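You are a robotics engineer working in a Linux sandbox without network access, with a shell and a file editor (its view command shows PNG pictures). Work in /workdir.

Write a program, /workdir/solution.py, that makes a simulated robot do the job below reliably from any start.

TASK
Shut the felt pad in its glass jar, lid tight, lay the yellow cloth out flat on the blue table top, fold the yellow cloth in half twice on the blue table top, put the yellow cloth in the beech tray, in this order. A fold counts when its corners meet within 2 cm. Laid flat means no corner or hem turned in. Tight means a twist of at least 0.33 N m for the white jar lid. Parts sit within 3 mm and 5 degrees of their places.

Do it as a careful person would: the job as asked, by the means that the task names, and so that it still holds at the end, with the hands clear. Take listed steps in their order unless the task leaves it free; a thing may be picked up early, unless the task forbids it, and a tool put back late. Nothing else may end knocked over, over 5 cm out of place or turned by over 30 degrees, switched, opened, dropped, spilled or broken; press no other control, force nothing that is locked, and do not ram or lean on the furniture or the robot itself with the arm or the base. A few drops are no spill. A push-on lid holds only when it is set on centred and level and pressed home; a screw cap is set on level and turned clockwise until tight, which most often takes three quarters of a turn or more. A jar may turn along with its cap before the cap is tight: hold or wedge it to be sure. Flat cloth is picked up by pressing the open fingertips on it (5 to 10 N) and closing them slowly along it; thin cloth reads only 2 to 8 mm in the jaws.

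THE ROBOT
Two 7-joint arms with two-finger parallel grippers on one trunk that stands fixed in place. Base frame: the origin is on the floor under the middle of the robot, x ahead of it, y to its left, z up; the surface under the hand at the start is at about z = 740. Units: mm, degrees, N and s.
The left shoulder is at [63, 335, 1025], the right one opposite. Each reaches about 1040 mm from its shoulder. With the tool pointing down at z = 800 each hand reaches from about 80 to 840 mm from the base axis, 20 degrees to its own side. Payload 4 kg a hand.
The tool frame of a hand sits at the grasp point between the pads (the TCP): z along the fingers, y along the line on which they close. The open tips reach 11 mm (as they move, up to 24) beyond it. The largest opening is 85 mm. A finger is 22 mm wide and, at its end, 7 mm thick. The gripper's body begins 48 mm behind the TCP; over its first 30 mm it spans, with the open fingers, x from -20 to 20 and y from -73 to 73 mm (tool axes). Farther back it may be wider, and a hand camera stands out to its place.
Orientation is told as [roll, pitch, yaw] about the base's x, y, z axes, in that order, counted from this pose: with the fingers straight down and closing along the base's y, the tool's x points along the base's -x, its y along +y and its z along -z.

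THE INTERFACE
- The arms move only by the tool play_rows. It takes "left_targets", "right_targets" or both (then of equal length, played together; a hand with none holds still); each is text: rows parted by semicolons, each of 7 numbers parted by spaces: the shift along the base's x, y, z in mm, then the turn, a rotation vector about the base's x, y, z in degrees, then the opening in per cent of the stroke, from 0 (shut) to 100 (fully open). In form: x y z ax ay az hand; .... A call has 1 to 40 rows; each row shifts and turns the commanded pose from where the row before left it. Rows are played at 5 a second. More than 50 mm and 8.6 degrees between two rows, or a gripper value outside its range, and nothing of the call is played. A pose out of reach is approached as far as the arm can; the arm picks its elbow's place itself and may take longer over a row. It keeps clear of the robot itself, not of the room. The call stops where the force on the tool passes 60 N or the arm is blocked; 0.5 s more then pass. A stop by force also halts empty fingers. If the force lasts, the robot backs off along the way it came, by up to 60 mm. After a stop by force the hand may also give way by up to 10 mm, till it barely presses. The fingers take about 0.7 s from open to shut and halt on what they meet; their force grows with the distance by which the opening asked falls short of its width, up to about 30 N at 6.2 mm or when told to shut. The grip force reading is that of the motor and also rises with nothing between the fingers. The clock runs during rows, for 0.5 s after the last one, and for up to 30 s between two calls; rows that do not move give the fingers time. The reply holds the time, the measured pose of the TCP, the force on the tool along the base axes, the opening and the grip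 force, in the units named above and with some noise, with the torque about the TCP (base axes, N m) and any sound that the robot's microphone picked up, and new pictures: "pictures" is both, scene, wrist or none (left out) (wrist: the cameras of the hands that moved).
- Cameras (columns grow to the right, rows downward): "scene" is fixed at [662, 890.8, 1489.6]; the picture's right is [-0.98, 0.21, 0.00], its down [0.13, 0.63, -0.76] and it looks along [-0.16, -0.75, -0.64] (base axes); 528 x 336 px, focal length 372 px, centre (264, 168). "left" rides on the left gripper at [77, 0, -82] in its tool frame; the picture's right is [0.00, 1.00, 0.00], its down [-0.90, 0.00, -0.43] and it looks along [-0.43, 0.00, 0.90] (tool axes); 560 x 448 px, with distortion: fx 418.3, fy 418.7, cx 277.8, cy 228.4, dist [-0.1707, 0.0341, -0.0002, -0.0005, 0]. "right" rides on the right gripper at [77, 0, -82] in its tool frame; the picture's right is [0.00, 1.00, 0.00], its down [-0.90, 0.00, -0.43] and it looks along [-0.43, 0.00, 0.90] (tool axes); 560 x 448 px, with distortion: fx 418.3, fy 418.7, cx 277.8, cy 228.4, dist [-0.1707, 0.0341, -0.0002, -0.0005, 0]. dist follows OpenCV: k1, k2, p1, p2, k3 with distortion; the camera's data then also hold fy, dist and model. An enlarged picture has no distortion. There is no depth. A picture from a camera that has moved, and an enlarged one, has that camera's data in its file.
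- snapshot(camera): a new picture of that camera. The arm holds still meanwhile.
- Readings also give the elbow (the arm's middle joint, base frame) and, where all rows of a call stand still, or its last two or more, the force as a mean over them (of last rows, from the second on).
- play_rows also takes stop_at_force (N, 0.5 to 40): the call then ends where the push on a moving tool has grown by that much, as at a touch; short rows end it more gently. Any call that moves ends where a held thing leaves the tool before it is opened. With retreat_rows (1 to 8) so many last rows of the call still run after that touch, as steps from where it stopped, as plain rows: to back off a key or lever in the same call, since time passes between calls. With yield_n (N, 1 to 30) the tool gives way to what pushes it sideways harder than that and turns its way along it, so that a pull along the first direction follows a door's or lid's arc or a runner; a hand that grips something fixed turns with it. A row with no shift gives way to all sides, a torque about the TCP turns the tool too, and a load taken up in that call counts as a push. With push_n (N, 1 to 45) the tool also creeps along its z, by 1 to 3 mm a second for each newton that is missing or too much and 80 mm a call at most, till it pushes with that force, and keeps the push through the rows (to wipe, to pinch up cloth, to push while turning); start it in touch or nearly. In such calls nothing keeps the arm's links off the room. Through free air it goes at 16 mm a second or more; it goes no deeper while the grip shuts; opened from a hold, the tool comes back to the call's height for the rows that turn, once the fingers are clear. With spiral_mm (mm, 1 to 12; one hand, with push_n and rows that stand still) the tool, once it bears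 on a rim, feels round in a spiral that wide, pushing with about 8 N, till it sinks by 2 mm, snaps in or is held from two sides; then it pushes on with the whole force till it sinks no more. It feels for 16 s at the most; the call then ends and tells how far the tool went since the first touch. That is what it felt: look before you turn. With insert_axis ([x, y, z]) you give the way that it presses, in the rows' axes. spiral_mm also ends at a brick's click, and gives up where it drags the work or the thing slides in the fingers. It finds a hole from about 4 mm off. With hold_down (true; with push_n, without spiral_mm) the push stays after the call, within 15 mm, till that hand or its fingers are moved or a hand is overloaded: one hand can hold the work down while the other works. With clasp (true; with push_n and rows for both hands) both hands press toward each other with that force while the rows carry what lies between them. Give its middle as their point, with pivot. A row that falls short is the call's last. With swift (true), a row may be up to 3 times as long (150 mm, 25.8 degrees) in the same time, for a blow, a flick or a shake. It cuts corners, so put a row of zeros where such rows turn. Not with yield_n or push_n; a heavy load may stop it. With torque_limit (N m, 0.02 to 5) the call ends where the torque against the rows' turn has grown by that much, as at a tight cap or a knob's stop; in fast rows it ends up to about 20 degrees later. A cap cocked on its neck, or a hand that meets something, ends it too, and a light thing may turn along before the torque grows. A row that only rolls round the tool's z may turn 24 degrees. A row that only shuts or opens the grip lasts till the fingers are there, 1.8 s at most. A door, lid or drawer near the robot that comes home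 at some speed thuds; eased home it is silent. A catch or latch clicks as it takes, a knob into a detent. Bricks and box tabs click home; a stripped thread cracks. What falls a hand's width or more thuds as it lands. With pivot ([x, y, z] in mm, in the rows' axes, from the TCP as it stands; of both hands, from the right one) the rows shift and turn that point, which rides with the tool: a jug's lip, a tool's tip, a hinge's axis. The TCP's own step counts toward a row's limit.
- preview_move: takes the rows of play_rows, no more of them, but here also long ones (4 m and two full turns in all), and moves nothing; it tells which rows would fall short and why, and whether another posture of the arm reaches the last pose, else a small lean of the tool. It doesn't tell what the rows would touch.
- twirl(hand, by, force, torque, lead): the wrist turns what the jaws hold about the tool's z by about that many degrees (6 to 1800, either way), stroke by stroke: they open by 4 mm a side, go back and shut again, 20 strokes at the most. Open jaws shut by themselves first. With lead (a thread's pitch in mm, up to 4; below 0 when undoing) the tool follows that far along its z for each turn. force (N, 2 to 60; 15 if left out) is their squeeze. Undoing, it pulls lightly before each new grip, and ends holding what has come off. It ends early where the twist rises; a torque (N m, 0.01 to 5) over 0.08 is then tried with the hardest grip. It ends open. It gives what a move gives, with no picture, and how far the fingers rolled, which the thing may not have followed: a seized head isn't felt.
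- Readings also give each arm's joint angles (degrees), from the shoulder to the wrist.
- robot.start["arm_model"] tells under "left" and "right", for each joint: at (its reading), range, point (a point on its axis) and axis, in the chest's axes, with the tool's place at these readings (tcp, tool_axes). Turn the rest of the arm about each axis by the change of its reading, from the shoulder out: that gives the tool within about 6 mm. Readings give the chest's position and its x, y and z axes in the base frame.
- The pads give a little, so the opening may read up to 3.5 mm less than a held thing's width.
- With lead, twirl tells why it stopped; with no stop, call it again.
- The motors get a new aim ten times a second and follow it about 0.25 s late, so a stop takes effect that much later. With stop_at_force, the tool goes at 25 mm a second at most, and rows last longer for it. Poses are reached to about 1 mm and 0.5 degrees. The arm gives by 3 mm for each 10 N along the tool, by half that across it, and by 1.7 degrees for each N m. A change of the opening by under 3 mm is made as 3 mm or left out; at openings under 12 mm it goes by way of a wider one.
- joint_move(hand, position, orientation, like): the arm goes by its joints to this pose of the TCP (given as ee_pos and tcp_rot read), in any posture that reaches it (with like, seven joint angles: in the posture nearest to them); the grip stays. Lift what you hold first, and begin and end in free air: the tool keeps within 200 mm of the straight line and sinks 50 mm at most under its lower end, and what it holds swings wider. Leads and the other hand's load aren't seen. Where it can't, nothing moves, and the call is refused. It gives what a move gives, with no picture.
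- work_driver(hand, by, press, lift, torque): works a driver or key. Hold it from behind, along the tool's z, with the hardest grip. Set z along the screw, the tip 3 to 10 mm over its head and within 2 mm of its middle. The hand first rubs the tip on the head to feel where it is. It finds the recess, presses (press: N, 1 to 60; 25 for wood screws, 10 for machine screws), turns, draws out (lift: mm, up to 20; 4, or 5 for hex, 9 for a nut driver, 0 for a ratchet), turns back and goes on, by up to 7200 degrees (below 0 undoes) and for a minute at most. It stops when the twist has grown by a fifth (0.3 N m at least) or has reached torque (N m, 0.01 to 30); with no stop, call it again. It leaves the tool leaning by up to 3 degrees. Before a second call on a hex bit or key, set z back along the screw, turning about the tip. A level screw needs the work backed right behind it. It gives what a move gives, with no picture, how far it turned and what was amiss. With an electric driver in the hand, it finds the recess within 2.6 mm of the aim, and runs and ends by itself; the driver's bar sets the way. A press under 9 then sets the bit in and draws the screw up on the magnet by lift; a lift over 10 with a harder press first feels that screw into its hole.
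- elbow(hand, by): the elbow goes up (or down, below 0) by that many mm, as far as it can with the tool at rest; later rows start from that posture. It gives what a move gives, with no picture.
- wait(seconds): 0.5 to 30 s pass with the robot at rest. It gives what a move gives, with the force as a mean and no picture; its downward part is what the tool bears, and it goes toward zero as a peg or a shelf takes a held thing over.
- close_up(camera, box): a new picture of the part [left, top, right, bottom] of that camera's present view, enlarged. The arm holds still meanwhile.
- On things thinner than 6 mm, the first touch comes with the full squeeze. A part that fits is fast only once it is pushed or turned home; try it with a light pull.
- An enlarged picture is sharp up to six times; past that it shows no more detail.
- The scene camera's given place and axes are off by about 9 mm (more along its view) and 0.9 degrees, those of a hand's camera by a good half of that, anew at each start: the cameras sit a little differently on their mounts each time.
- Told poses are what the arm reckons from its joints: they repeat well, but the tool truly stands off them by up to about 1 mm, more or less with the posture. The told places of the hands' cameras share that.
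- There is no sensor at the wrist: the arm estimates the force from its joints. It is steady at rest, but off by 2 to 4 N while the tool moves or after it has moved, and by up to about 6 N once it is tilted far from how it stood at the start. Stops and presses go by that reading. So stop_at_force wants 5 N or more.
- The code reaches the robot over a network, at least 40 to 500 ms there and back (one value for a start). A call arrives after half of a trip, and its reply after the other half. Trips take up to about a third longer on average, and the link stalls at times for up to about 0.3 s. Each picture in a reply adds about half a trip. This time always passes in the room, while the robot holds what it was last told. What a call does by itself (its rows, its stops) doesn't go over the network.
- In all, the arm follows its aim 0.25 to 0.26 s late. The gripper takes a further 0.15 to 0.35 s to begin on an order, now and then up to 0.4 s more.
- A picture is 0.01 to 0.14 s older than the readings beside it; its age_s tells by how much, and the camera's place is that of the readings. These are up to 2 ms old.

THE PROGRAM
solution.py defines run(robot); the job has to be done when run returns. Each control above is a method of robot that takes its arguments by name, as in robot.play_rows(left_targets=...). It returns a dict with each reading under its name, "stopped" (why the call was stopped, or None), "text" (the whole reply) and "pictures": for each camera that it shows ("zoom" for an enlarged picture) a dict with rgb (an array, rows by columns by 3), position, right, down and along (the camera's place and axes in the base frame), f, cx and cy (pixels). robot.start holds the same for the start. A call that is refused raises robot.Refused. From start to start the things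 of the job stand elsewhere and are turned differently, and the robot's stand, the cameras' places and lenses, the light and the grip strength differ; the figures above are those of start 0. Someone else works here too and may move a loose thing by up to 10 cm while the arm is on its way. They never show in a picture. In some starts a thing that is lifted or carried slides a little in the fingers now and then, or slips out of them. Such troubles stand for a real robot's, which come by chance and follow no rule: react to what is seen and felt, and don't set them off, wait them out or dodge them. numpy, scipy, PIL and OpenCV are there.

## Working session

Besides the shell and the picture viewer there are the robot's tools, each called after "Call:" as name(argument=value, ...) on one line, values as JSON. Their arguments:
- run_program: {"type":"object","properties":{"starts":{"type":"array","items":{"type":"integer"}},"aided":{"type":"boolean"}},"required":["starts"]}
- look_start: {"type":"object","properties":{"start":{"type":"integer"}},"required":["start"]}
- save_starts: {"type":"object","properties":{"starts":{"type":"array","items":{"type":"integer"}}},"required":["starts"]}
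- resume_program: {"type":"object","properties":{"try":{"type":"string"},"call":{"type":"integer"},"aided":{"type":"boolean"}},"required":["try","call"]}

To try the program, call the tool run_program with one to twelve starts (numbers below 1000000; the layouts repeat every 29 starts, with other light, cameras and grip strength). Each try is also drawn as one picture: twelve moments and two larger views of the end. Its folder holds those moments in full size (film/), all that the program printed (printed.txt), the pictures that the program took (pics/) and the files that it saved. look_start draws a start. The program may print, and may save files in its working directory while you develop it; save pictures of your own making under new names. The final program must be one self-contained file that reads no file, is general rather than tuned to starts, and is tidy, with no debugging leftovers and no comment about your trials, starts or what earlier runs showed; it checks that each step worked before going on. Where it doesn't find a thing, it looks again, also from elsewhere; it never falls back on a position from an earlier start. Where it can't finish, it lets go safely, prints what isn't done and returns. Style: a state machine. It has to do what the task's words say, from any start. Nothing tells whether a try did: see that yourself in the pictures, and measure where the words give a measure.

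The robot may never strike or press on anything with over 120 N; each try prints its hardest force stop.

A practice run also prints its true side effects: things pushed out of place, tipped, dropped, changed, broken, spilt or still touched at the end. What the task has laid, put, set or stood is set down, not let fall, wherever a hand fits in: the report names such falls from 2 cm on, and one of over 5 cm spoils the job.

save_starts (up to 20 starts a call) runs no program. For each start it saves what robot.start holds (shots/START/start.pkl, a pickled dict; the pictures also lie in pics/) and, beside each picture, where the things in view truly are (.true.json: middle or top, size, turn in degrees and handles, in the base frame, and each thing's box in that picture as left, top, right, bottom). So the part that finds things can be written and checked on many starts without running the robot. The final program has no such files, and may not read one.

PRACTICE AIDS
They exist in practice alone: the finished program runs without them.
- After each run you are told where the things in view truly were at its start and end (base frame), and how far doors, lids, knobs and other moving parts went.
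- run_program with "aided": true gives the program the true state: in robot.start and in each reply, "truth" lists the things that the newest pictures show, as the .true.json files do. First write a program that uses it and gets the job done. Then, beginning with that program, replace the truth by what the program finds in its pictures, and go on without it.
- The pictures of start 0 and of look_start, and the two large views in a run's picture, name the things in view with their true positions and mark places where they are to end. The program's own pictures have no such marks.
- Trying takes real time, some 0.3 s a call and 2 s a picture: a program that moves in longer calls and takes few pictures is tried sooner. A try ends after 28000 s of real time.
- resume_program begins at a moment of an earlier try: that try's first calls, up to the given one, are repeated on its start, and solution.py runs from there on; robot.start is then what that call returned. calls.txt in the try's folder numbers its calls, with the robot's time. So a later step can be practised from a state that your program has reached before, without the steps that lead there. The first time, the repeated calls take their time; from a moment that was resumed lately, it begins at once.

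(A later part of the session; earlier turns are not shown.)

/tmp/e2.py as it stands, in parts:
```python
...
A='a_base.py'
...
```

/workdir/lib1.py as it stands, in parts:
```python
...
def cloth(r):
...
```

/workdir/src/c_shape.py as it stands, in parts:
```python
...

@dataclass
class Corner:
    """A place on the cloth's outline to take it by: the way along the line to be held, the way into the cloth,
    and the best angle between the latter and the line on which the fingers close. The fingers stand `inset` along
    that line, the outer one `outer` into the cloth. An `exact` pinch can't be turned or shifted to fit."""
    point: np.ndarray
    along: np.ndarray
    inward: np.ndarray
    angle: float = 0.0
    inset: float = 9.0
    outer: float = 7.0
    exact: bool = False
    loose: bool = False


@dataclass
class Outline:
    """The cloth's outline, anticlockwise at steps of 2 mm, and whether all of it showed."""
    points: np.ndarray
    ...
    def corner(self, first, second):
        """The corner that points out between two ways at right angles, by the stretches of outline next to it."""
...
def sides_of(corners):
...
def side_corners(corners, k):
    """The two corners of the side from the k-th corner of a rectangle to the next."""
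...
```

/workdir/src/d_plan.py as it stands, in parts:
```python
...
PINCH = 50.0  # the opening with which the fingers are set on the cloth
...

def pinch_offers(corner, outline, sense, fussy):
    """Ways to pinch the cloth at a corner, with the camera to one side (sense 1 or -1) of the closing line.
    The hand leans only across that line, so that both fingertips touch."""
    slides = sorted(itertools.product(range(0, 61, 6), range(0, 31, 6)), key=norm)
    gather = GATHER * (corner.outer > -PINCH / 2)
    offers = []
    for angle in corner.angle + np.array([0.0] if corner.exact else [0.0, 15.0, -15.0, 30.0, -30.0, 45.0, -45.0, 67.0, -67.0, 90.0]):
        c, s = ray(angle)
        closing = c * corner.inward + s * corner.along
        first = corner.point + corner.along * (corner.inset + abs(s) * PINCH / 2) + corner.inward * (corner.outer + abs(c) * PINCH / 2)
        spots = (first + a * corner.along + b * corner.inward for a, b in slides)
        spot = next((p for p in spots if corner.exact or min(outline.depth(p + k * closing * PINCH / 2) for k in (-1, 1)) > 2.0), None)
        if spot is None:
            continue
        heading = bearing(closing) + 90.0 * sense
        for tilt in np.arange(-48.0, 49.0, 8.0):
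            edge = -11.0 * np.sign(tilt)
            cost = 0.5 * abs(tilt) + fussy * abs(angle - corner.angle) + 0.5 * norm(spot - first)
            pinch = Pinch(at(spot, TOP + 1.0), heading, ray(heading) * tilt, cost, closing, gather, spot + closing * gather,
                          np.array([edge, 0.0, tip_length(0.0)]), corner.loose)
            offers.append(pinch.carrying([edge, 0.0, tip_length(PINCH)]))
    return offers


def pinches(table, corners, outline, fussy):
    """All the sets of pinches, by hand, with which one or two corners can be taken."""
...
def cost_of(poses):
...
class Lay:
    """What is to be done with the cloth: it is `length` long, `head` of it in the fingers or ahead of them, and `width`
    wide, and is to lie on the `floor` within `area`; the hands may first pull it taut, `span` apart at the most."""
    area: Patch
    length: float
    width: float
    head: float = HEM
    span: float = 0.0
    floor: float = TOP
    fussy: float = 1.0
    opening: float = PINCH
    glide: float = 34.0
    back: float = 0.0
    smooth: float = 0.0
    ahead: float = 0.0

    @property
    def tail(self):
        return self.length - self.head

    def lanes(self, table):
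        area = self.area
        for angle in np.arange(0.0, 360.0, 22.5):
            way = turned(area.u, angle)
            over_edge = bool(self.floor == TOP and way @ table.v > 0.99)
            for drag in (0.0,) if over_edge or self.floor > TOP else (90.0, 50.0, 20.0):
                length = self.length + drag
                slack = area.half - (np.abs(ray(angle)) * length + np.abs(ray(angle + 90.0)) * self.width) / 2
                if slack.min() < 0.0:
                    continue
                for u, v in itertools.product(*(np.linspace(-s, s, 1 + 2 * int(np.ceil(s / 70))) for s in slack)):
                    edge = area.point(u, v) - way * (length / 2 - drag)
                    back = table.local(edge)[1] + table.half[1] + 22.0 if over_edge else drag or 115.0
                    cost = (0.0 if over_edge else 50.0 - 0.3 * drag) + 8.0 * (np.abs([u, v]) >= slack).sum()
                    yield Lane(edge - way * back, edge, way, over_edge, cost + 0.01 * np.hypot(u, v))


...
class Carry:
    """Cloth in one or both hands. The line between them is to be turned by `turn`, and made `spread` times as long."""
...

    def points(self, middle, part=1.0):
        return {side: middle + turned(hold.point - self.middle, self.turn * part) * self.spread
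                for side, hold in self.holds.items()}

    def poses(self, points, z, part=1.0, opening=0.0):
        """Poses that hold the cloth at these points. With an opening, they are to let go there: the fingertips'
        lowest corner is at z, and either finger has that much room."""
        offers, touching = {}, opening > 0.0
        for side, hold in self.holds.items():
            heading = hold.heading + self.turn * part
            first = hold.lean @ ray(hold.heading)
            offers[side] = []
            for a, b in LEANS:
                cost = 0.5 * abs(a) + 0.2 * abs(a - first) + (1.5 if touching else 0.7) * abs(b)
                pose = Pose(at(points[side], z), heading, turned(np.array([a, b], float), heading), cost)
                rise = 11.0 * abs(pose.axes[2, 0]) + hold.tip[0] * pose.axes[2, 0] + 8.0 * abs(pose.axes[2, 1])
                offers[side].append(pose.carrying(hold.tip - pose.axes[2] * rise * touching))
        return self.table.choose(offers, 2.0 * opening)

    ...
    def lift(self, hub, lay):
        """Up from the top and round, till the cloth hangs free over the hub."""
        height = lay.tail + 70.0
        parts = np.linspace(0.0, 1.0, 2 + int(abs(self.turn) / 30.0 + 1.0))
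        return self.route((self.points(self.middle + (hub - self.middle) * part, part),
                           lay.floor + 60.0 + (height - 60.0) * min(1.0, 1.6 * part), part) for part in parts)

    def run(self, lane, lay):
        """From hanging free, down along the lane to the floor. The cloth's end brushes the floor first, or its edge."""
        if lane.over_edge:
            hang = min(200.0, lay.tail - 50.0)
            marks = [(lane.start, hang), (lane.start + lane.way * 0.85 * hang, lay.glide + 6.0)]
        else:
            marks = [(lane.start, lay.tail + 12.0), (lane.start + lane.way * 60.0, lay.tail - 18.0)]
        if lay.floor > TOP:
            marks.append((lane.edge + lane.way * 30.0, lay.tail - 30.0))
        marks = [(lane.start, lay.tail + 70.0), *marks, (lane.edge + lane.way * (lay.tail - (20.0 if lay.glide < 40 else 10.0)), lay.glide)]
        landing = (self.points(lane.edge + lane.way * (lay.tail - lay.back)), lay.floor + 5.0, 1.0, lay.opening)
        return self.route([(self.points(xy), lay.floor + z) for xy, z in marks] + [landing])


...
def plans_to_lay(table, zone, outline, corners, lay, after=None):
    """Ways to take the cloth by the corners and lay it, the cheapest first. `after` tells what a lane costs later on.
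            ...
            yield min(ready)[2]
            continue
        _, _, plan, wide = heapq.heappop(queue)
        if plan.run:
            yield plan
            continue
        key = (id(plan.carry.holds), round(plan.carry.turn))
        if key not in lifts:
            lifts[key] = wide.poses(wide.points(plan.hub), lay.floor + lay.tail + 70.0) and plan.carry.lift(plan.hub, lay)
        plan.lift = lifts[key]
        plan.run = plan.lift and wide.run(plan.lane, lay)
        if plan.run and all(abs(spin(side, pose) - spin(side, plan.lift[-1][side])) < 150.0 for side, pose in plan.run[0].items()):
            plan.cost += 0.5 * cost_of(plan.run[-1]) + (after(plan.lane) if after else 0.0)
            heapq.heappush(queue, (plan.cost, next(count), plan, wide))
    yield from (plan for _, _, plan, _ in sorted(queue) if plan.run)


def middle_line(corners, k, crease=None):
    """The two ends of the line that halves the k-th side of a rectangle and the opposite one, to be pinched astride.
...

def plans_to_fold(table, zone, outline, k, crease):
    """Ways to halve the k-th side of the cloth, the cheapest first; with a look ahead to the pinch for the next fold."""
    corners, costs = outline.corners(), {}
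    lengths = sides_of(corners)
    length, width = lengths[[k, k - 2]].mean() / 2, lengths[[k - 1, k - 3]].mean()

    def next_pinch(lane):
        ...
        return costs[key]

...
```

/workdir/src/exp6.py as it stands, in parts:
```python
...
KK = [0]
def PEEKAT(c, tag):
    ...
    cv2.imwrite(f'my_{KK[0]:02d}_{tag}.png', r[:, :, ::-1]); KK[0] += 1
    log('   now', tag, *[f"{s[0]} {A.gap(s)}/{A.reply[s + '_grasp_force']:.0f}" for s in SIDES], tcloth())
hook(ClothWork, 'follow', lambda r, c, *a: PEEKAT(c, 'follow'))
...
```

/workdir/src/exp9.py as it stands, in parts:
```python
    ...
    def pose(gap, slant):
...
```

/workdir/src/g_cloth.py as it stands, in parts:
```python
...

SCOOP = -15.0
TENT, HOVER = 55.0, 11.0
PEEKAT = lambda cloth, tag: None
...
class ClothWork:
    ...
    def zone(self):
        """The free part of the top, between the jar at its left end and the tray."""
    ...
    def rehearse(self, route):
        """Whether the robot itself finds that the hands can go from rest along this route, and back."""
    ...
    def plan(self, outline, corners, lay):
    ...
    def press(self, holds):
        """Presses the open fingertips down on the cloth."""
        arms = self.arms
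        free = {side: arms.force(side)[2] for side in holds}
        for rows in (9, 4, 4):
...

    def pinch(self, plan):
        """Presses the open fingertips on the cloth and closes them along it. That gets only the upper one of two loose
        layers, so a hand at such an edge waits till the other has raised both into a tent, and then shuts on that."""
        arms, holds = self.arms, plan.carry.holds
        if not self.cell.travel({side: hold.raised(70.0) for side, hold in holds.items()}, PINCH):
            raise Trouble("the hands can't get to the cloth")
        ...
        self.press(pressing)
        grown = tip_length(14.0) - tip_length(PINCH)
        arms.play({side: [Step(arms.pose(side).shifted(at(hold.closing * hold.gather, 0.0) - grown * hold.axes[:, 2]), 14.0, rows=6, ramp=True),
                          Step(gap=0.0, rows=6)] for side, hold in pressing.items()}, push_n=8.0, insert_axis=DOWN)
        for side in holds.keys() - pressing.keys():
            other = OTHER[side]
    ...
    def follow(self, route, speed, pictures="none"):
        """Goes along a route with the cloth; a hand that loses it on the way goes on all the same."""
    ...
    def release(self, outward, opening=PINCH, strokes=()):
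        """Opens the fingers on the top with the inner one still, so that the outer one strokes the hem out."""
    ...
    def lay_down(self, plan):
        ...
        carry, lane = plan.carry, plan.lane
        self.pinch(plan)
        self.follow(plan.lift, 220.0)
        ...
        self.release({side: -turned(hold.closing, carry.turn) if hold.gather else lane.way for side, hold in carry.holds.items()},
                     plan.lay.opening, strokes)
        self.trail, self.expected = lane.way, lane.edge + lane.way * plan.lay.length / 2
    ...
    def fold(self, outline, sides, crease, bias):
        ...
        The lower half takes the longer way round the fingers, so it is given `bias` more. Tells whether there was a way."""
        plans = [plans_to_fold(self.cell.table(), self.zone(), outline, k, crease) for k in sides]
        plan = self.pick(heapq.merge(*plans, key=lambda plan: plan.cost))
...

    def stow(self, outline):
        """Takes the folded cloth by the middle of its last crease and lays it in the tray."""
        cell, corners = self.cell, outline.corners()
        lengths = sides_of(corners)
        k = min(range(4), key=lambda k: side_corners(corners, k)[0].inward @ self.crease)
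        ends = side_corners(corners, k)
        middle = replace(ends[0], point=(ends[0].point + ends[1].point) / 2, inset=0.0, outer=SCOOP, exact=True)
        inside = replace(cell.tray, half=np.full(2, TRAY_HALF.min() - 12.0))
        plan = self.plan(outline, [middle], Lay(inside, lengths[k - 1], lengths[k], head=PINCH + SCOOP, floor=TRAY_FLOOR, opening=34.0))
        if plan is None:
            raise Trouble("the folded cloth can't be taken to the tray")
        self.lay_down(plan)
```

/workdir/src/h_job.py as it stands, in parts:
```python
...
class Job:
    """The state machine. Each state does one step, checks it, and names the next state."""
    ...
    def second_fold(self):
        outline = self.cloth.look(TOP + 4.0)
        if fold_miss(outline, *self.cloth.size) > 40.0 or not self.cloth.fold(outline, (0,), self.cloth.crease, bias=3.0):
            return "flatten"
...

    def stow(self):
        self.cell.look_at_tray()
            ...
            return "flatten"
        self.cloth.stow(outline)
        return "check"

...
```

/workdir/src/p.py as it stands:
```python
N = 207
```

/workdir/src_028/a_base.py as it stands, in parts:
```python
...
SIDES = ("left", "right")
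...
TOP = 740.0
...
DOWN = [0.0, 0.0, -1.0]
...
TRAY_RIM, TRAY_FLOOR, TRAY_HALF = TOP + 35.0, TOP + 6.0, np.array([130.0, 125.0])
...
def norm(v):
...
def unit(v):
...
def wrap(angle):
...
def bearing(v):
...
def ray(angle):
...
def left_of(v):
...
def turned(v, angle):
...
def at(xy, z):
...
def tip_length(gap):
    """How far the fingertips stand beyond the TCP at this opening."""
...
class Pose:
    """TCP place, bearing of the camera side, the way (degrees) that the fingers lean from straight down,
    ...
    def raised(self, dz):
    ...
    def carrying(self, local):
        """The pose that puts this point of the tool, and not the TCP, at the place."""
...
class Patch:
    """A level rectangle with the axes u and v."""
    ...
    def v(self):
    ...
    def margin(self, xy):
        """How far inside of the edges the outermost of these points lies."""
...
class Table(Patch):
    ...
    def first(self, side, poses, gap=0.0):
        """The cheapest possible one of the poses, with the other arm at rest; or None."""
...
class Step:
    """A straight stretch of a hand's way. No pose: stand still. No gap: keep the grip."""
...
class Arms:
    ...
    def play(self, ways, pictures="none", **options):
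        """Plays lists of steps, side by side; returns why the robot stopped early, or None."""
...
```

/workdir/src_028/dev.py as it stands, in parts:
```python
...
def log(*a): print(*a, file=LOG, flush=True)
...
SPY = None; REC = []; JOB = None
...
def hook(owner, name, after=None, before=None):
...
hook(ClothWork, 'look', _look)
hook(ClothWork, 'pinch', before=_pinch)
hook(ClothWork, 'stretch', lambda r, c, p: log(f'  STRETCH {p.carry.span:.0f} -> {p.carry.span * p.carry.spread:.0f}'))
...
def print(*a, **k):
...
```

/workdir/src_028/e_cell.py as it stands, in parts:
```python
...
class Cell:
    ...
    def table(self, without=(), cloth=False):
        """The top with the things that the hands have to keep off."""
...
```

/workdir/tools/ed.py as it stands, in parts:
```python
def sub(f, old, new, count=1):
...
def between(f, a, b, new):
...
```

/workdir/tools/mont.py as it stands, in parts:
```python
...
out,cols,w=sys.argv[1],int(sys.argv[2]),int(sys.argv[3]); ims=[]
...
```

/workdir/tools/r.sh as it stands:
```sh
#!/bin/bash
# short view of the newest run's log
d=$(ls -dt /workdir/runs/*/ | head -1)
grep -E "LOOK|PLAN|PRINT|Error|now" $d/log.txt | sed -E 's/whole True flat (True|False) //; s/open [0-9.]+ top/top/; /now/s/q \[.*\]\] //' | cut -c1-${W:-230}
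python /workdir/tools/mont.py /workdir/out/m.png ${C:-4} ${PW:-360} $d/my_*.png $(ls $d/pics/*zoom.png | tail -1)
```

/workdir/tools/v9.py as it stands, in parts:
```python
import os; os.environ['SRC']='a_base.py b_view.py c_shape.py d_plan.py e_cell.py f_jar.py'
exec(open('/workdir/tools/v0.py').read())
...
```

Call:
resume_program(try="040_start3", call=207, aided=true)

```text
start 3: the program ran to its end; ended at 518 s after 9 calls; force stops 0; side effects: none; picture: runs/041_start3/film.png
truly, at the start (base frame, mm): glass jar middle [612.0, 37.0, 770.0], turned 30.0 degrees; felt pad middle [754.0, 148.0, 752.0], turned -19.0 degrees; white jar lid middle [623.0, 242.0, 747.0], turned 144.0 degrees; yellow cloth middle [683.0, -120.0, 764.0], its own corners [[663.0, -126.0, 741.0], [650.0, -242.0, 741.0], [787.0, -109.0, 741.0], [732.0, 23.0, 749.0]], 22% lying open; blue table top top [700.0, -140.0, 740.0], turned 90.0 degrees; cloth tray top [734.0, -454.0, 746.0], turned -98.0 degrees
truly, at the end (base frame, mm): glass jar middle [503.0, 322.0, 770.0], turned -49.0 degrees; white jar lid middle [503.0, 322.0, 796.0], turned 130.0 degrees; yellow cloth middle [631.0, -24.0, 744.0], its own corners [[547.0, -117.0, 745.0], [563.0, -117.0, 741.0], [549.0, -117.0, 744.0], [545.0, -108.0, 744.0]], 26% lying open; blue table top top [700.0, -140.0, 740.0], turned 90.0 degrees; cloth tray top [734.0, -454.0, 746.0], turned -98.0 degrees; short maple divider middle [415.0, 542.0, 769.0], turned -90.0 degrees; short maple divider middle [415.0, 572.0, 769.0], turned -90.0 degrees; short maple divider middle [415.0, 602.0, 769.0], turned -90.0 degrees; short maple divider middle [415.0, 632.0, 769.0], turned -90.0 degrees; short maple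 divider middle [415.0, 662.0, 769.0], turned -90.0 degrees; slotted holder middle [415.0, 632.0, 750.0], turned -90.0 degrees; short maple divider middle [415.0, 692.0, 769.0], turned -90.0 degrees; short maple divider middle [415.0, 722.0, 769.0], turned -90.0 degrees; beech tray middle [734.0, -454.0, 757.0], turned -98.0 degrees
EXC
```

```bash
cd /workdir && C=5 PW=320 tools/r.sh; python - <<'E'
import json, numpy as np
L=json.load(open('/workdir/tools/layouts.json'))
for k,l in L.items():
    if int(k)>28: continue
    t=l['blue table top']; y=l['beech tray']; a=np.radians(t['yaw']); u=np.array([np.cos(a),np.sin(a)]); c=np.array(t['top'][:2]); v=np.array([-u[1],u[0]])
    if v@c<0: u,v=-u,-v
    d=np.array(y['centre'][:2])-c
    print(k,int(d@u),int(d@v),int((y['yaw']-t['yaw']+45)%90-45),end=' | ')
E
```

```text
  LOOK share 0.255 sides [184. 178. 190. 179.] miss 3 TRUE top 757.0 q [[547, -117, 745], [563, -117, 741], [549, -117, 744], [545, -108, 744]] sides [16, 14, 9, 9] diag 2,20
PRINT EXC
0 320 -26 28 | 1 285 -84 1 | 2 312 53 21 | [ WARN:0@0.009] global loadsave.cpp:275 findDecoder imread_('/workdir/runs/041_start3//my_*.png'): can't open/read file: check file path/integrity
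Traceback (most recent call last):
  File "/workdir/tools/mont.py", line 5, in <module>
    im=cv2.imread(f); h=int(w*0.8); s=min(w/im.shape[1],h/im.shape[0])
                                            ^^^^^^^^
AttributeError: 'NoneType' object has no attribute 'shape'
Traceback (most recent call last):
  File "<stdin>", line 5, in <module>
KeyError: 'beech tray'
```

View /workdir/out/m.png

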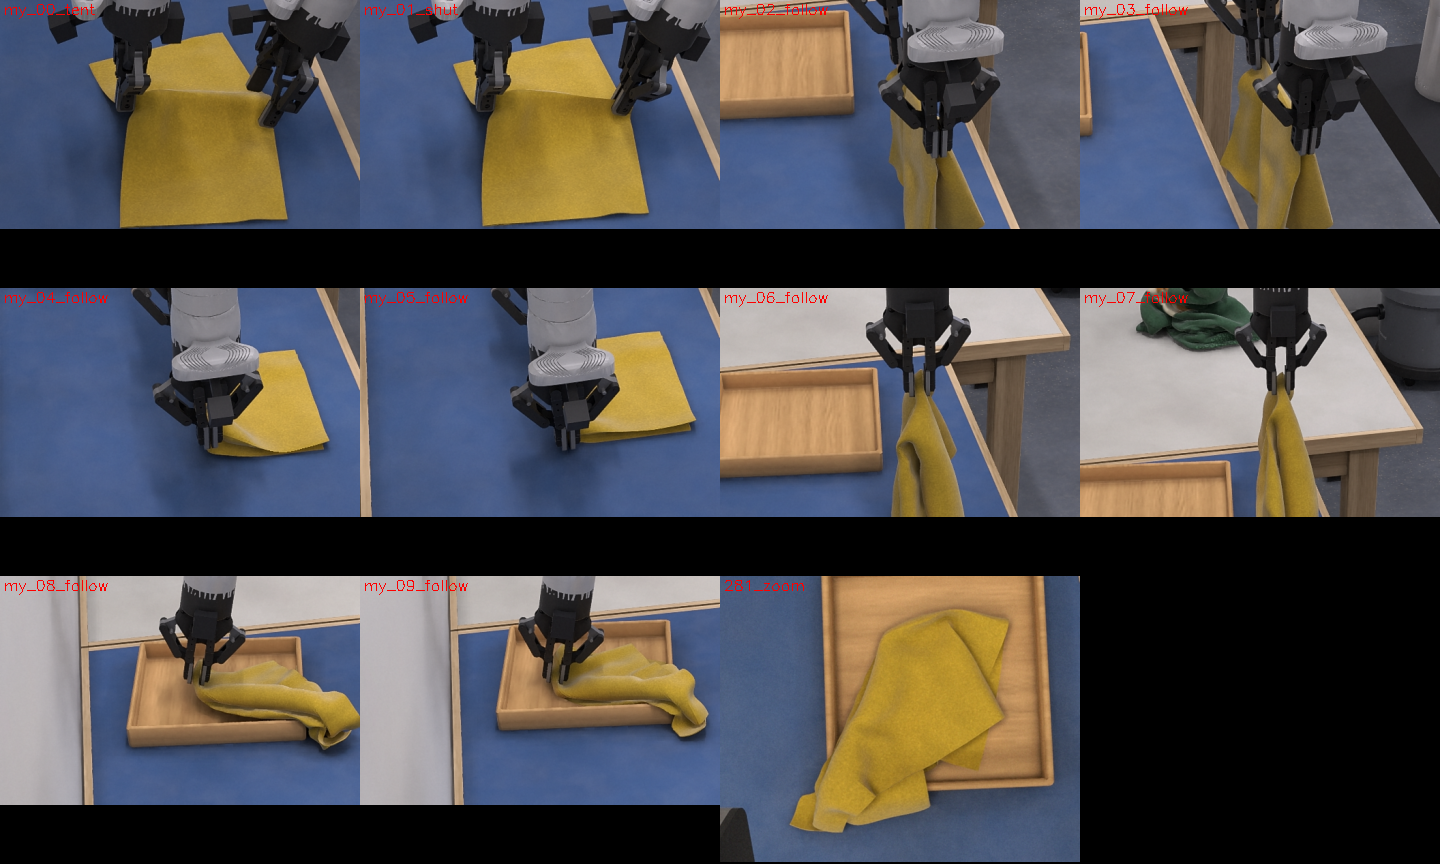

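```bash
cd /workdir && tail -12 runs/041_start3/log.txt | cut -c1-220; python - <<'E'
import json, numpy as np
L=json.load(open('/workdir/tools/layouts.json'))
for k,l in L.items():
    y=l.get('beech tray') or l.get('cloth tray')
    if int(k)>28 or not y: continue
    t=l['blue table top']; a=np.radians(t['yaw']); u=np.array([np.cos(a),np.sin(a)]); c=np.array(t['top'][:2]); v=np.array([-u[1],u[0]])
    if v@c<0: u,v=-u,-v
    d=np.array((y.get('centre') or y['top'])[:2])-c
    print(k,int(d@u),int(d@v),int((y['yaw']-t['yaw']+45)%90-45),end=' | ')
E
```

```text
  File "solution.py", line 1947, in run
    try: main(SPY)
         ~~~~^^^^^
  File "solution.py", line 1968, in main
    A.go({s: [Step(p0.raised(12.), speed=150.)]}, tolerance=12.)
    ~~~~^^^^^^^^^^^^^^^^^^^^^^^^^^^^^^^^^^^^^^^^^^^^^^^^^^^^^^^^
  File "solution.py", line 400, in go
    raise Trouble(stopped or "a hand fell short of its aim")
<run_path>.Trouble: a hand fell short of its aim

PRINT EXC
END 518.3 real 18
0 320 -26 28 | 1 285 -84 1 | 2 312 53 21 | 3 314 34 -8 | 4 311 56 -6 | 5 314 -3 -27 | 6 303 -19 13 | 7 215 -78 -3 | 8 225 52 25 | 9 300 32 -19 | 10 241 0 -31 | 11 279 -67 15 | 14 295 37 7 | 16 252 -19 -10 | 17 217 -27 12 | 18 251 -27 34 | 19 226 -19 16 | 20 290 66 -3 | 21 279 11 -9 | 22 205 -38 13 | 23 220 -26 -14 | 25 256 13 -34 | 26 301 29 -20 | 27 334 26 12 | 28 289 -51 -4 | 12 310 -8 21 | 13 217 41 -10 | 15 325 53 -11 | 24 202 3 -11 | 
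```

```bash
cd /workdir && python - <<'E'
import sys; sys.path.insert(0,'/workdir/tools')
from ed import *
# rolling scoop
sub('c_shape.py',"    loose: bool = False\n","    loose: bool = False\n    roll: float = 0.0\n")
between('d_plan.py','@dataclass\nclass Pinch','def pinch_offers','''@dataclass
class Pinch(Pose):
    """Open fingertips on the cloth: the way that they gather it, how far the hand follows, the place where they
    end up holding it, that point of the tool, and the corner's `loose` and `roll`."""
    closing: np.ndarray = None
    gather: float = 0.0
    point: np.ndarray = None
    tip: np.ndarray = None
    loose: bool = False
    roll: float = 0.0

    def gathered(self, pose, gap):
        """Where the hand that stands at `pose` is to be when its fingers have closed to `gap`."""
        tips = pose.p + pose.axes @ [self.tip[0], 0.0, tip_length(PINCH)] + at(self.closing * self.gather, 0.0)
        return Pose(tips, pose.heading, pose.lean + self.closing * self.roll).carrying([self.tip[0], 0.0, tip_length(gap)])


''')
sub('d_plan.py','''Pinch(at(spot, TOP + 1.0), heading, ray(heading) * tilt, cost, closing, gather, spot + closing * gather,
                          np.array([edge, 0.0, tip_length(0.0)]), corner.loose)''','''Pinch(at(spot, TOP + 1.0), heading, ray(heading) * tilt + closing * corner.roll / 2, cost, closing, gather,
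                          spot + closing * gather, np.array([edge, 0.0, tip_length(0.0)]), corner.loose, corner.roll)''')
between('g_cloth.py','        grown = tip_length(14.0)','        for side in holds.keys()','''        arms.play({side: [Step(hold.gathered(arms.pose(side), 14.0), 14.0, rows=6, ramp=True), Step(gap=0.0, rows=6)]
                   for side, hold in pressing.items()}, push_n=8.0, insert_axis=DOWN)
        PEEKAT(self, 'pinched')
''')
# turn in degrees
sub('d_plan.py','''    def points(self, middle, part=1.0):
        return {side: middle + turned(hold.point - self.middle, self.turn * part) * self.spread''','''    def points(self, middle, short=0.0):
        """The places of the hands round a middle, with `short` degrees of the turn still to come."""
        return {side: middle + turned(hold.point - self.middle, self.turn - short) * self.spread''')
sub('d_plan.py','def poses(self, points, z, part=1.0, opening=0.0):','def poses(self, points, z, short=0.0, opening=0.0):')
sub('d_plan.py','hold.heading + self.turn * part','hold.heading + self.turn - short')
sub('d_plan.py','''        return self.route((self.points(self.middle + (hub - self.middle) * part, part),
                           lay.floor + 60.0 + (height - 60.0) * min(1.0, 1.6 * part), part) for part in parts)''','''        return self.route((self.points(self.middle + (hub - self.middle) * part, short),
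                           TOP + 60.0 + (height - 60.0) * min(1.0, 1.6 * part), short)
                          for part, short in zip(parts, self.turn * (1.0 - parts)))''')
sub('d_plan.py','''        if lay.floor > TOP:
            marks.append((lane.edge + lane.way * 30.0, lay.tail - 30.0))
''','')
sub('d_plan.py','lay.floor + 5.0, 1.0, lay.opening)','TOP + 5.0, 0.0, PINCH)')
sub('d_plan.py','(self.points(xy), lay.floor + z)','(self.points(xy), TOP + z)')
sub('d_plan.py','lay.floor + lay.tail + 70.0','TOP + lay.tail + 70.0')
sub('g_cloth.py','lay.floor + lay.tail + 70.0','TOP + lay.tail + 70.0')
sub('d_plan.py','bool(self.floor == TOP and way @ table.v > 0.99)','bool(way @ table.v > 0.99)')
sub('d_plan.py','if over_edge or self.floor > TOP else','if over_edge else')
sub('d_plan.py','    floor: float = TOP\n','')
sub('d_plan.py','    opening: float = PINCH\n','')
sub('g_cloth.py','''                     plan.lay.opening, strokes)''','''                     PINCH, strokes)''')
between('d_plan.py','def plans_to_fold',None,'''def plans_to_fold(table, zone, tray, outline, k, crease):
    """Ways to halve the k-th side of the cloth, the cheapest first, with a look ahead to the next step: the pinch for
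    the second fold, or if there is a crease already, the way into the tray."""
    corners, costs = outline.corners(), {}
    lengths = sides_of(corners)
    length, width = lengths[[k, k - 2]].mean() / 2, lengths[[k - 1, k - 3]].mean()

    def next_pinch(lane):
        key = tuple(np.round(np.concatenate([lane.edge / 30.0, lane.way * 10.0])))
        if key not in costs:
            strip = Patch(lane.edge + lane.way * length / 2, left_of(lane.way), np.array([width, length]) / 2).corners
            costs[key] = min(map(cost_of, pinches(table, middle_line(strip, 0), Outline(strip), 3.0)), default=500.0)
        return costs[key]

    def next_tow(lane):
        return min((tow.cost for tow in tows(tray, lane.edge + lane.way * (length - SCOOP), lane.way, length)), default=500.0)

    lay = Lay(zone, length, width, head=PINCH / 2)
    return plans_to_lay(table, zone, outline, middle_line(corners, k, crease), lay, next_pinch if crease is None else next_tow)


@dataclass
class Tow:
    """The places of a hand that draws the folded cloth over a rim into the tray, and by how much the cloth has turned at each."""
    places: np.ndarray
    turns: np.ndarray
    cost: float


def tows(tray, hitch, crease, length):
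    """The ways into the tray, for cloth that is held at `hitch` and trails `length` back from its crease."""
    for way, run_in in itertools.product((tray.u, tray.v, -tray.u, -tray.v), (45.0, 110.0, 170.0)):
        rim, goal = tray.centre - way * TRAY_HALF.mean(), tray.centre + way * (length / 2 - SCOOP + 5.0)
        entry = rim - way * run_in
        if (hitch - rim) @ way > -20.0 or unit(entry - hitch) @ crease < -0.3 or (entry - hitch) @ way < -20.0:
            continue
        legs = [np.linspace(a, b, 2 + int(norm(b - a) / 45.0))[1:] for a, b in ((hitch, entry), (entry, goal))]
        rear, turns = hitch - crease * TRAIL, []
        for xy in np.vstack(legs):
            rear = xy - unit(xy - rear) * TRAIL
            turns.append(wrap(bearing(xy - rear) - bearing(crease)))
        skew = wrap(bearing(way) - bearing(crease) - turns[len(legs[0]) + int(run_in / 45.0) - 1])
        if abs(skew) < 35.0:
            yield Tow(np.vstack(legs), np.array(turns), 0.4 * np.abs(np.diff(turns, prepend=0.0)).sum() + abs(skew))


def routes_to_stow(table, tray, outline, crease):
    """Pinches at the middle of the last crease, with routes into the tray and the way that the cloth then points; the
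    cheapest first. The cloth never hangs free, for then its inner layer would slide out."""
    corners, found = outline.corners(), []
    k = min(range(4), key=lambda k: side_corners(corners, k)[0].inward @ crease)
    ends, length = side_corners(corners, k), sides_of(corners)[[k - 1, k - 3]].mean()
    middle = replace(ends[0], point=(ends[0].point + ends[1].point) / 2, inset=0.0, outer=SCOOP - PINCH, exact=True, roll=ROLL)
    for holds in pinches(table, [middle], outline, 1.0):
        (side, hold), = holds.items()
        for tow in tows(tray, hold.point, -hold.closing, length):
            carry = Carry(table, holds, tow.turns[-1])
            to_go = np.linalg.norm(tow.places - tow.places[-1], axis=1)
            heights = [min(np.interp(tray.margin(xy), [-120.0, -45.0], [24.0, CREST]), np.interp(far, [0.0, 150.0], [40.0, CREST]))
                       if tray.margin(xy) < 0.0 else np.interp(far, [0.0, 150.0], [40.0, CREST]) for xy, far in zip(tow.places, to_go)]
            marks = [({side: xy}, TOP + z, carry.turn - turn) for xy, z, turn in zip(tow.places, heights, tow.turns)]
            route = carry.route([({side: hold.point}, TOP + 20.0, carry.turn), *marks[:-1], (marks[-1][0], TRAY_FLOOR + 7.0, 0.0, 34.0)])
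            if route:
                found.append((hold.cost + tow.cost + np.mean([cost_of(poses) for poses in route]), holds, route, turned(-hold.closing, carry.turn)))
    return [item[1:] for item in sorted(found, key=lambda item: item[0])]
''')
sub('d_plan.py',"LEANS = ","SCOOP = 35.0  # how much of the folded cloth the fingers scoop up\nTRAIL = 120.0  # how far behind the hand the point lies that drawn cloth turns about\nROLL, CREST = 12.0, 100.0\nLEANS = ")
sub('g_cloth.py','SCOOP = -15.0\n','')
sub('g_cloth.py','self.zone(), outline, k, crease)','self.zone(), self.cell.tray, outline, k, crease)')
between('g_cloth.py','    def stow(self',None,'''    def stow(self, outline):
        """Takes the folded cloth by its last crease and draws it over a rim into the tray. Tells whether there was a way."""
        for holds, route, way in routes_to_stow(self.cell.table(), self.cell.tray, outline, self.crease)[:6]:
            if self.rehearse([holds, *route]):
                self.pinch(holds)
                self.follow(route[:-7], 130.0)
                self.follow(route[-7:-4], 130.0)
                self.follow(route[-4:-1], 130.0)
                self.follow(route[-1:], 60.0)
                self.release(dict.fromkeys(holds, way), 34.0)
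                self.expected = self.cell.tray.centre
                return True
        return False
''')
sub('g_cloth.py','def pinch(self, plan):','def pinch(self, holds):')
sub('g_cloth.py','        arms, holds = self.arms, plan.carry.holds\n','        arms = self.arms\n')
sub('g_cloth.py','self.pinch(plan)','self.pinch(carry.holds)')
sub('h_job.py','''        self.cloth.stow(outline)
        return "check"''','''        return "check" if self.cloth.stow(outline) else "flatten"''')
sub('dev.py',"hook(ClothWork, 'pinch', before=_pinch)","hook(ClothWork, 'lay_down', before=_pinch)\nhook(globals(), 'routes_to_stow', lambda r, T, tray, o, cr: log('  STOW', len(r), r and (list(r[0][0]), len(r[0][1]), 'turn', round(wrap(bearing(r[0][2]) - bearing(cr))), 'off', round((bearing(r[0][2]) - bearing(tray.u) + 45) % 90 - 45))))")
sub('exp6.py',"    log('   now'","""    if tag == 'pinched':
        for s in SIDES:
            if A.asked[s] < 1: cv2.imwrite(f'my_{KK[0]:02d}_{s}.png', SPY.close_up(camera=s, box=[140, 170, 420, 410])['pictures']['zoom']['rgb'][:, :, ::-1]); KK[0] += 1
    log('   now'""")
E
sed -i 's/LOOK|PLAN/LOOK|STOW|PLAN/' tools/r.sh
echo "P.update(stow=True, run='040_start3', n=207)" > src/p.py; tools/b.sh dev.py exp6.py p.py; cat tools/fake.py | head -50
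```

```text
2028 solution.py
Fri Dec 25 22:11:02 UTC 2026
# a purely kinematic stand-in for the robot, for smoke tests of the planner on recorded outlines
import os,sys,pickle,time,glob,re
os.chdir('/tmp'); src=open('/workdir/solution.py').read(); exec(src.split('# ================================================================ dev only')[0])
exec(src[src.index('def plain(x)'):src.index('STATES = {}')])
np.set_printoptions(precision=1,suppress=True,linewidth=200)
class Fake:
    Refused=KeyError
    def __init__(s): s.P={}; s.g={h:85. for h in SIDES}; s.n=0; s.pv=0; s.start={}
    def reply(s):
        r=dict(stopped=None,text='',pictures={})
        for h in SIDES:
            p,A=s.P[h]; r[h+'_ee_pos']=p; r[h+'_tcp_rot']=Rotation.from_matrix(A@np.diag([-1.,1,-1])).as_euler('xyz',degrees=True)
            r[h+'_finger_gap']=max(s.g[h],2.5); r[h+'_contact_force']=[0,0,8.]; r[h+'_joint angles']=postures(h,[Pose.of(p,A)])[1][0]
        return r
    def play_rows(s,**k):
        s.n+=1
        for h in SIDES:
            for row in k.get(h+'_targets','').split(';'):
                if row.strip():
                    x=np.array(row.split(),float); assert norm(x[:3])<50.01 and norm(x[3:6])<8.6,x
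                    s.P[h]=(s.P[h][0]+x[:3],Rotation.from_rotvec(x[3:6],degrees=True).as_matrix()@s.P[h][1]); s.g[h]=x[6]*.85
        return s.reply()
    def preview_move(s,**k):
        s.pv+=1
        for t in k.values():
            x=np.array([r.split() for r in t.split(';')],float); s.most=np.maximum(getattr(s,'most',0),[len(x),np.linalg.norm(x[:,:3],axis=1).sum(),np.linalg.norm(x[:,3:6],axis=1).sum()])
        return dict(text='every row is in reach',stopped=None)
    def wait(s,**k): return s.reply()
def cases(runs):
    for d in sorted(sum([glob.glob(f'/workdir/runs/{a}*' if 'start' not in a else f'/workdir/runs/{a}') for a in runs],[])):
        if not os.path.exists(d+'/rec.pkl'): continue
        S=pickle.load(open(d+'/states.pkl','rb'))
        for r in pickle.load(open(d+'/rec.pkl','rb')):
            if r['kind']!='look': continue
            st=fancy(S[max(n for n in S if n<=r['n'])]); R=Fake(); job=Job(R)
            vars(job.cell).update(st['cell']); vars(job.cloth).update(st['cloth']); vars(job).update(st['job'])
            R.P={h:(job.cell.top.rest(h).p,job.cell.top.rest(h).axes) for h in SIDES}; job.cell.arms.reply=R.reply()
            O=Outline(r['points']); job.cell.outline=O
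            yield d.split('/')[-1],r,st['state'],job,O,R
if __name__=='__main__':
    for name,r,state,job,O,R in cases(sys.argv[1:]):
        t=time.time(); P=[]; f=job.cloth.pinch; job.cloth.pinch=lambda p:(P.append(p),f(p)); job.cloth.look=lambda *a:O; job.cell.look_at_tray=lambda:0
        try: nxt=getattr(job,state)()
        except Trouble as e: nxt='TROUBLE '+str(e)
        print(name,r['n'],state,f'{O.share:.2f}','->',nxt,[f'{p.carry.span:.0f}/{p.lay.span:.0f} c{p.cost:.0f} w{wrap(bearing(p.lane.way)-bearing(job.cell.top.u)):.0f}' for p in P],f'{time.time()-t:.1f}s',getattr(R,'most',None))
```

Call:
resume_program(try="040_start3", call=207, aided=true)

```text
start 3: the program ran to its end; ended at 550 s after 35 calls; force stops 0; side effects: none; picture: runs/042_start3/film.png
truly, at the start (base frame, mm): glass jar middle [612.0, 37.0, 770.0], turned 30.0 degrees; felt pad middle [754.0, 148.0, 752.0], turned -19.0 degrees; white jar lid middle [623.0, 242.0, 747.0], turned 144.0 degrees; yellow cloth middle [683.0, -120.0, 764.0], its own corners [[663.0, -126.0, 741.0], [650.0, -242.0, 741.0], [787.0, -109.0, 741.0], [732.0, 23.0, 749.0]], 22% lying open; blue table top top [700.0, -140.0, 740.0], turned 90.0 degrees; cloth tray top [734.0, -454.0, 746.0], turned -98.0 degrees
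truly, at the end (base frame, mm): glass jar middle [503.0, 322.0, 770.0], turned -49.0 degrees; white jar lid middle [503.0, 322.0, 796.0], turned 130.0 degrees; yellow cloth middle [725.0, -448.0, 750.0], its own corners [[634.0, -369.0, 753.0], [633.0, -373.0, 747.0], [632.0, -366.0, 750.0], [638.0, -364.0, 752.0]], 25% lying open; blue table top top [700.0, -140.0, 740.0], turned 90.0 degrees; cloth tray top [734.0, -454.0, 746.0], turned -98.0 degrees; short maple divider middle [415.0, 542.0, 769.0], turned -90.0 degrees; short maple divider middle [415.0, 572.0, 769.0], turned -90.0 degrees; short maple divider middle [415.0, 602.0, 769.0], turned -90.0 degrees; short maple divider middle [415.0, 632.0, 769.0], turned -90.0 degrees; short maple divider middle [415.0, 662.0, 769.0], turned -90.0 degrees; slotted holder middle [415.0, 632.0, 750.0], turned -90.0 degrees; short maple divider middle [415.0, 692.0, 769.0], turned -90.0 degrees; short maple divider middle [415.0, 722.0, 769.0], turned -90.0 degrees
The job is done.
```

```bash
cd /workdir && tools/r.sh
```

```text
  LOOK share 0.256 sides [184. 179. 189. 179.] miss 3 TRUE top 757.0 q [[547, -117, 745], [563, -117, 741], [549, -117, 744], [545, -108, 744]] sides [16, 14, 9, 9] diag 2,20
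  STOW 6 (['right'], 13, 'turn', -93, 'off', 5)
   now pinched l 85.2/0 r 18.9/2 top 758.0 sides [16, 14, 9, 9] diag 2,19
   now follow l 85.2/0 r 4.4/25 top 778.0 sides [16, 14, 8, 7] diag 2,19
   now follow l 85.2/0 r 4.4/25 top 860.0 sides [11, 12, 8, 7] diag 2,17
   now follow l 85.2/0 r 4.4/25 top 829.0 sides [7, 8, 6, 5] diag 3,10
   now follow l 85.2/0 r 4.4/25 top 784.0 sides [6, 7, 6, 5] diag 5,10
  LOOK share 0.257 sides [183. 177. 191. 182.] miss 7 TRUE top 762.0 q [[634, -369, 753], [633, -373, 747], [632, -366, 750], [638, -364, 752]] sides [7, 7, 6, 6] diag 4,11
PRINT The job is done.
```

View /workdir/out/m.png

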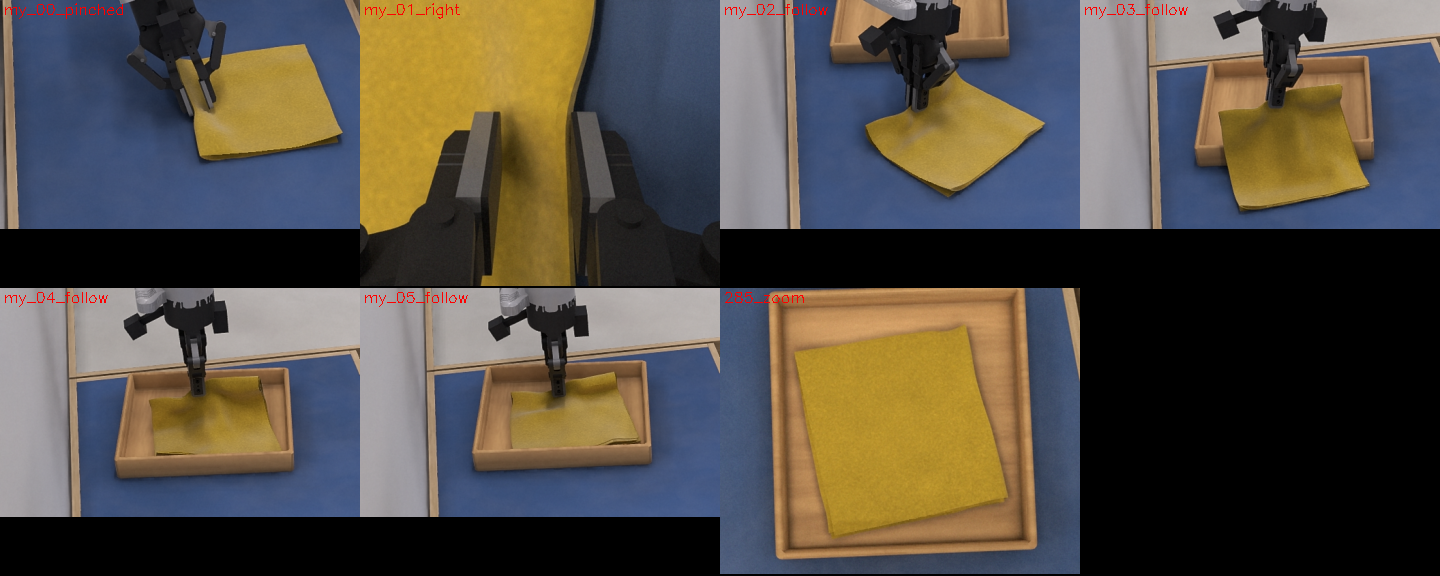

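```bash
cd /workdir && python - <<'E'
import sys; sys.path.insert(0,'/workdir/tools')
from ed import *
sub('g_cloth.py',"        PEEKAT(self, 'pinched')\n","        arms.play({side: [Step(arms.pose(side).raised(5.0)), Step(rows=3)] for side in pressing})\n        PEEKAT(self, 'pinched')\n")
sub('g_cloth.py','TENT, HOVER = 55.0','TENT, HOVER = 50.0')
sub('d_plan.py','TRAIL = 120.0','TRAIL = 145.0')
sub('h_job.py','bias=3.0','bias=4.0')
E
cat > src/exp5.py <<'E'

STOP = lambda name, clock: clock > 900 and name == 'flatten'
_check = Job.check
def _again(job):
    nxt = _check(job); log('  VERDICT', nxt)
    job.tries = dict.fromkeys(Job.TRIES, 0)
    return nxt or ('flatten' if SPY.clock < 700 else None)
Job.check = _again
E
sed -i 's/job.cloth.pinch; job.cloth.pinch=lambda/job.cloth.lay_down; job.cloth.lay_down=lambda/' tools/fake.py
tools/b.sh dev.py exp5.py; cat tools/sum.py; python tools/fake.py 028 2>&1 | grep -E "second|stow|Error|Trace" | cut -c1-150
```

```text
2017 solution.py
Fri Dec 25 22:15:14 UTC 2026
import sys,glob,re,pickle,numpy as np
from scipy.spatial.distance import pdist
# compact story of the cloth part of each run
for d in sorted(sum([glob.glob(f'/workdir/runs/{a}*' if 'start' not in a else f'/workdir/runs/{a}') for a in sys.argv[1:]],[]),key=lambda d:int(d.split('start')[1])):
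    out=[]; state=''
    for l in open(d+'/log.txt'):
        if l.startswith('STATE'):
            s=l.split()[1]
            if s!=state and s not in('begin','calibrate','stand_jar'): out.append(f"<{s[:6]} {float(l.split()[3][2:]):.0f}>")
            state=s
        elif 'LOOK' in l:
            m=re.search(r'share ([\d.]+).*flat (\w+).*miss (\S+)',l); t=re.search(r'q (\[\[.*\]\])',l)
            o=f"{float(m[1]):.2f}"+('F' if m[2]=='True' else '')
            if t and state!='flatten':
                q=np.array(eval(t[1]),float); D=np.sort(pdist(q[:,:2]))
                o+=f"(est {m[3]} true {D[0]:.0f},{D[1]:.0f})" if state=='second_fold' else f"(est {m[3]} true max {D[-1]:.0f})"
            out.append(o)
        elif 'PLAN' in l:
            m=re.search(r'fold (\w+) span (\d+)->([\d.]+) cost (\d+) turn (\S+) way (\S+)',l)
            out.append(f"[{'FOLD ' if m[1]=='True' else ''}{m[2]}{'S' if float(m[3]) else ''} t{m[5]} w{m[6]}]")
        elif 'VARIANT' in l: out.append('{'+l.split()[1]+'}')
        elif 'STRETCH' in l: out.append('>'+l.split()[-1])
        elif 'PREVIEW' in l: out[-1:]=[out[-1]+'x'] if out else []
        elif 'PULL' in l: out.append('PULL' if 'True' in l else 'nopull')
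        elif l.startswith('PRINT'): out.append('!'+l[6:].strip()[:60]+'!')
        elif 'left the tool' in l and out[-1]!='LOST': out.append('LOST')
        elif l.startswith('Traceback'): out.append('EXC')
    print(d.split('/')[-1][:3],d.split('start')[1],' '.join(out))
028_start1 171 flatten 1.01 -> second_fold ['331/0 c13 w90'] 3.9s [  18.  2010.6  230.6]
028_start1 190 second_fold 0.51 -> stow ['166/0 c70 w90'] 2.9s [  19. 2267.  242.]
028_start11 246 flatten 1.00 -> second_fold ['352/0 c73 w90'] 1.7s [  23.  2893.7  467.2]
028_start11 265 second_fold 0.50 -> stow ['153/0 c110 w90'] 2.1s [  20.  2793.6  377.1]
028_start11 287 stow 0.25 -> check [] 0.4s [  23.  1633.5  264. ]
028_start12 177 flatten 1.00 -> second_fold ['330/0 c17 w90'] 4.0s [  18.  2025.   230.1]
028_start12 196 second_fold 0.50 -> stow ['165/0 c67 w90'] 3.6s [  19.  2302.7  242.3]
028_start12 217 stow 0.26 -> flatten [] 0.0s None
028_start14 291 flatten 1.00 -> second_fold ['354/0 c17 w90'] 3.6s [  18.  2116.   233.7]
028_start14 310 second_fold 0.51 -> stow ['155/0 c85 w90'] 2.9s [  18.  2566.3  242. ]
028_start14 331 stow 0.26 -> flatten [] 0.0s None
028_start17 296 flatten 1.00 -> second_fold ['354/0 c10 w90'] 2.5s [  18.  2243.3  231. ]
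028_start17 315 second_fold 0.51 -> stow ['155/0 c71 w90'] 2.6s [  19.  2546.1  242.4]
028_start17 336 stow 0.30 -> flatten [] 0.0s None
028_start2 230 flatten 1.01 -> second_fold ['333/0 c17 w90'] 3.6s [  18.  1974.2  230.3]
028_start2 249 second_fold 0.50 -> stow ['164/0 c63 w90'] 2.9s [  18.  2245.3  242.6]
028_start2 270 stow 0.26 -> check [] 0.6s [  23.  1856.3  296.8]
028_start22 237 flatten 1.00 -> second_fold ['330/0 c135 w90'] 2.2s [  21.  2736.   410.6]
028_start22 256 second_fold 0.53 -> stow ['175/0 c95 w0'] 2.6s [  16.  2630.6  193. ]
028_start3 158 flatten 1.01 -> second_fold ['330/0 c18 w90'] 3.5s [  18.  2002.8  230.2]
028_start3 177 second_fold 0.51 -> stow ['165/0 c97 w90'] 3.0s [  19.  2316.1  258. ]
028_start3 372 flatten 1.01 -> second_fold ['351/0 c18 w90'] 3.3s [  18.  2044.6  231.3]
028_start3 391 second_fold 0.51 -> stow ['154/0 c107 w90'] 2.7s [  19.  2315.2  266.3]
028_start3 412 stow 0.30 -> check [] 0.8s [  22.  1784.1  267.2]
028_start6 200 flatten 1.01 -> second_fold ['332/0 c13 w90'] 3.6s [  18.  1964.   230.2]
028_start6 219 second_fold 0.51 -> stow ['163/0 c61 w90'] 3.1s [  19.  2270.5  242.1]
028_start6 240 stow 0.30 -> check [] 0.5s [  21.  1744.5  235.4]
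028_start6 366 flatten 1.00 -> second_fold ['351/0 c13 w90'] 3.7s [  18.  1915.8  232. ]
028_start6 385 second_fold 0.50 -> stow ['154/0 c62 w90'] 3.1s [  18.  2220.1  241.9]
028_start6 406 stow 0.30 -> flatten [] 0.0s None
028_start9 197 flatten 1.01 -> second_fold ['353/0 c8 w90'] 2.8s [  18.  2249.7  230.2]
028_start9 216 second_fold 0.50 -> stow ['155/0 c103 w90'] 2.6s [  19.  2616.   242.1]
028_start9 237 stow 0.26 -> flatten [] 0.0s None
```

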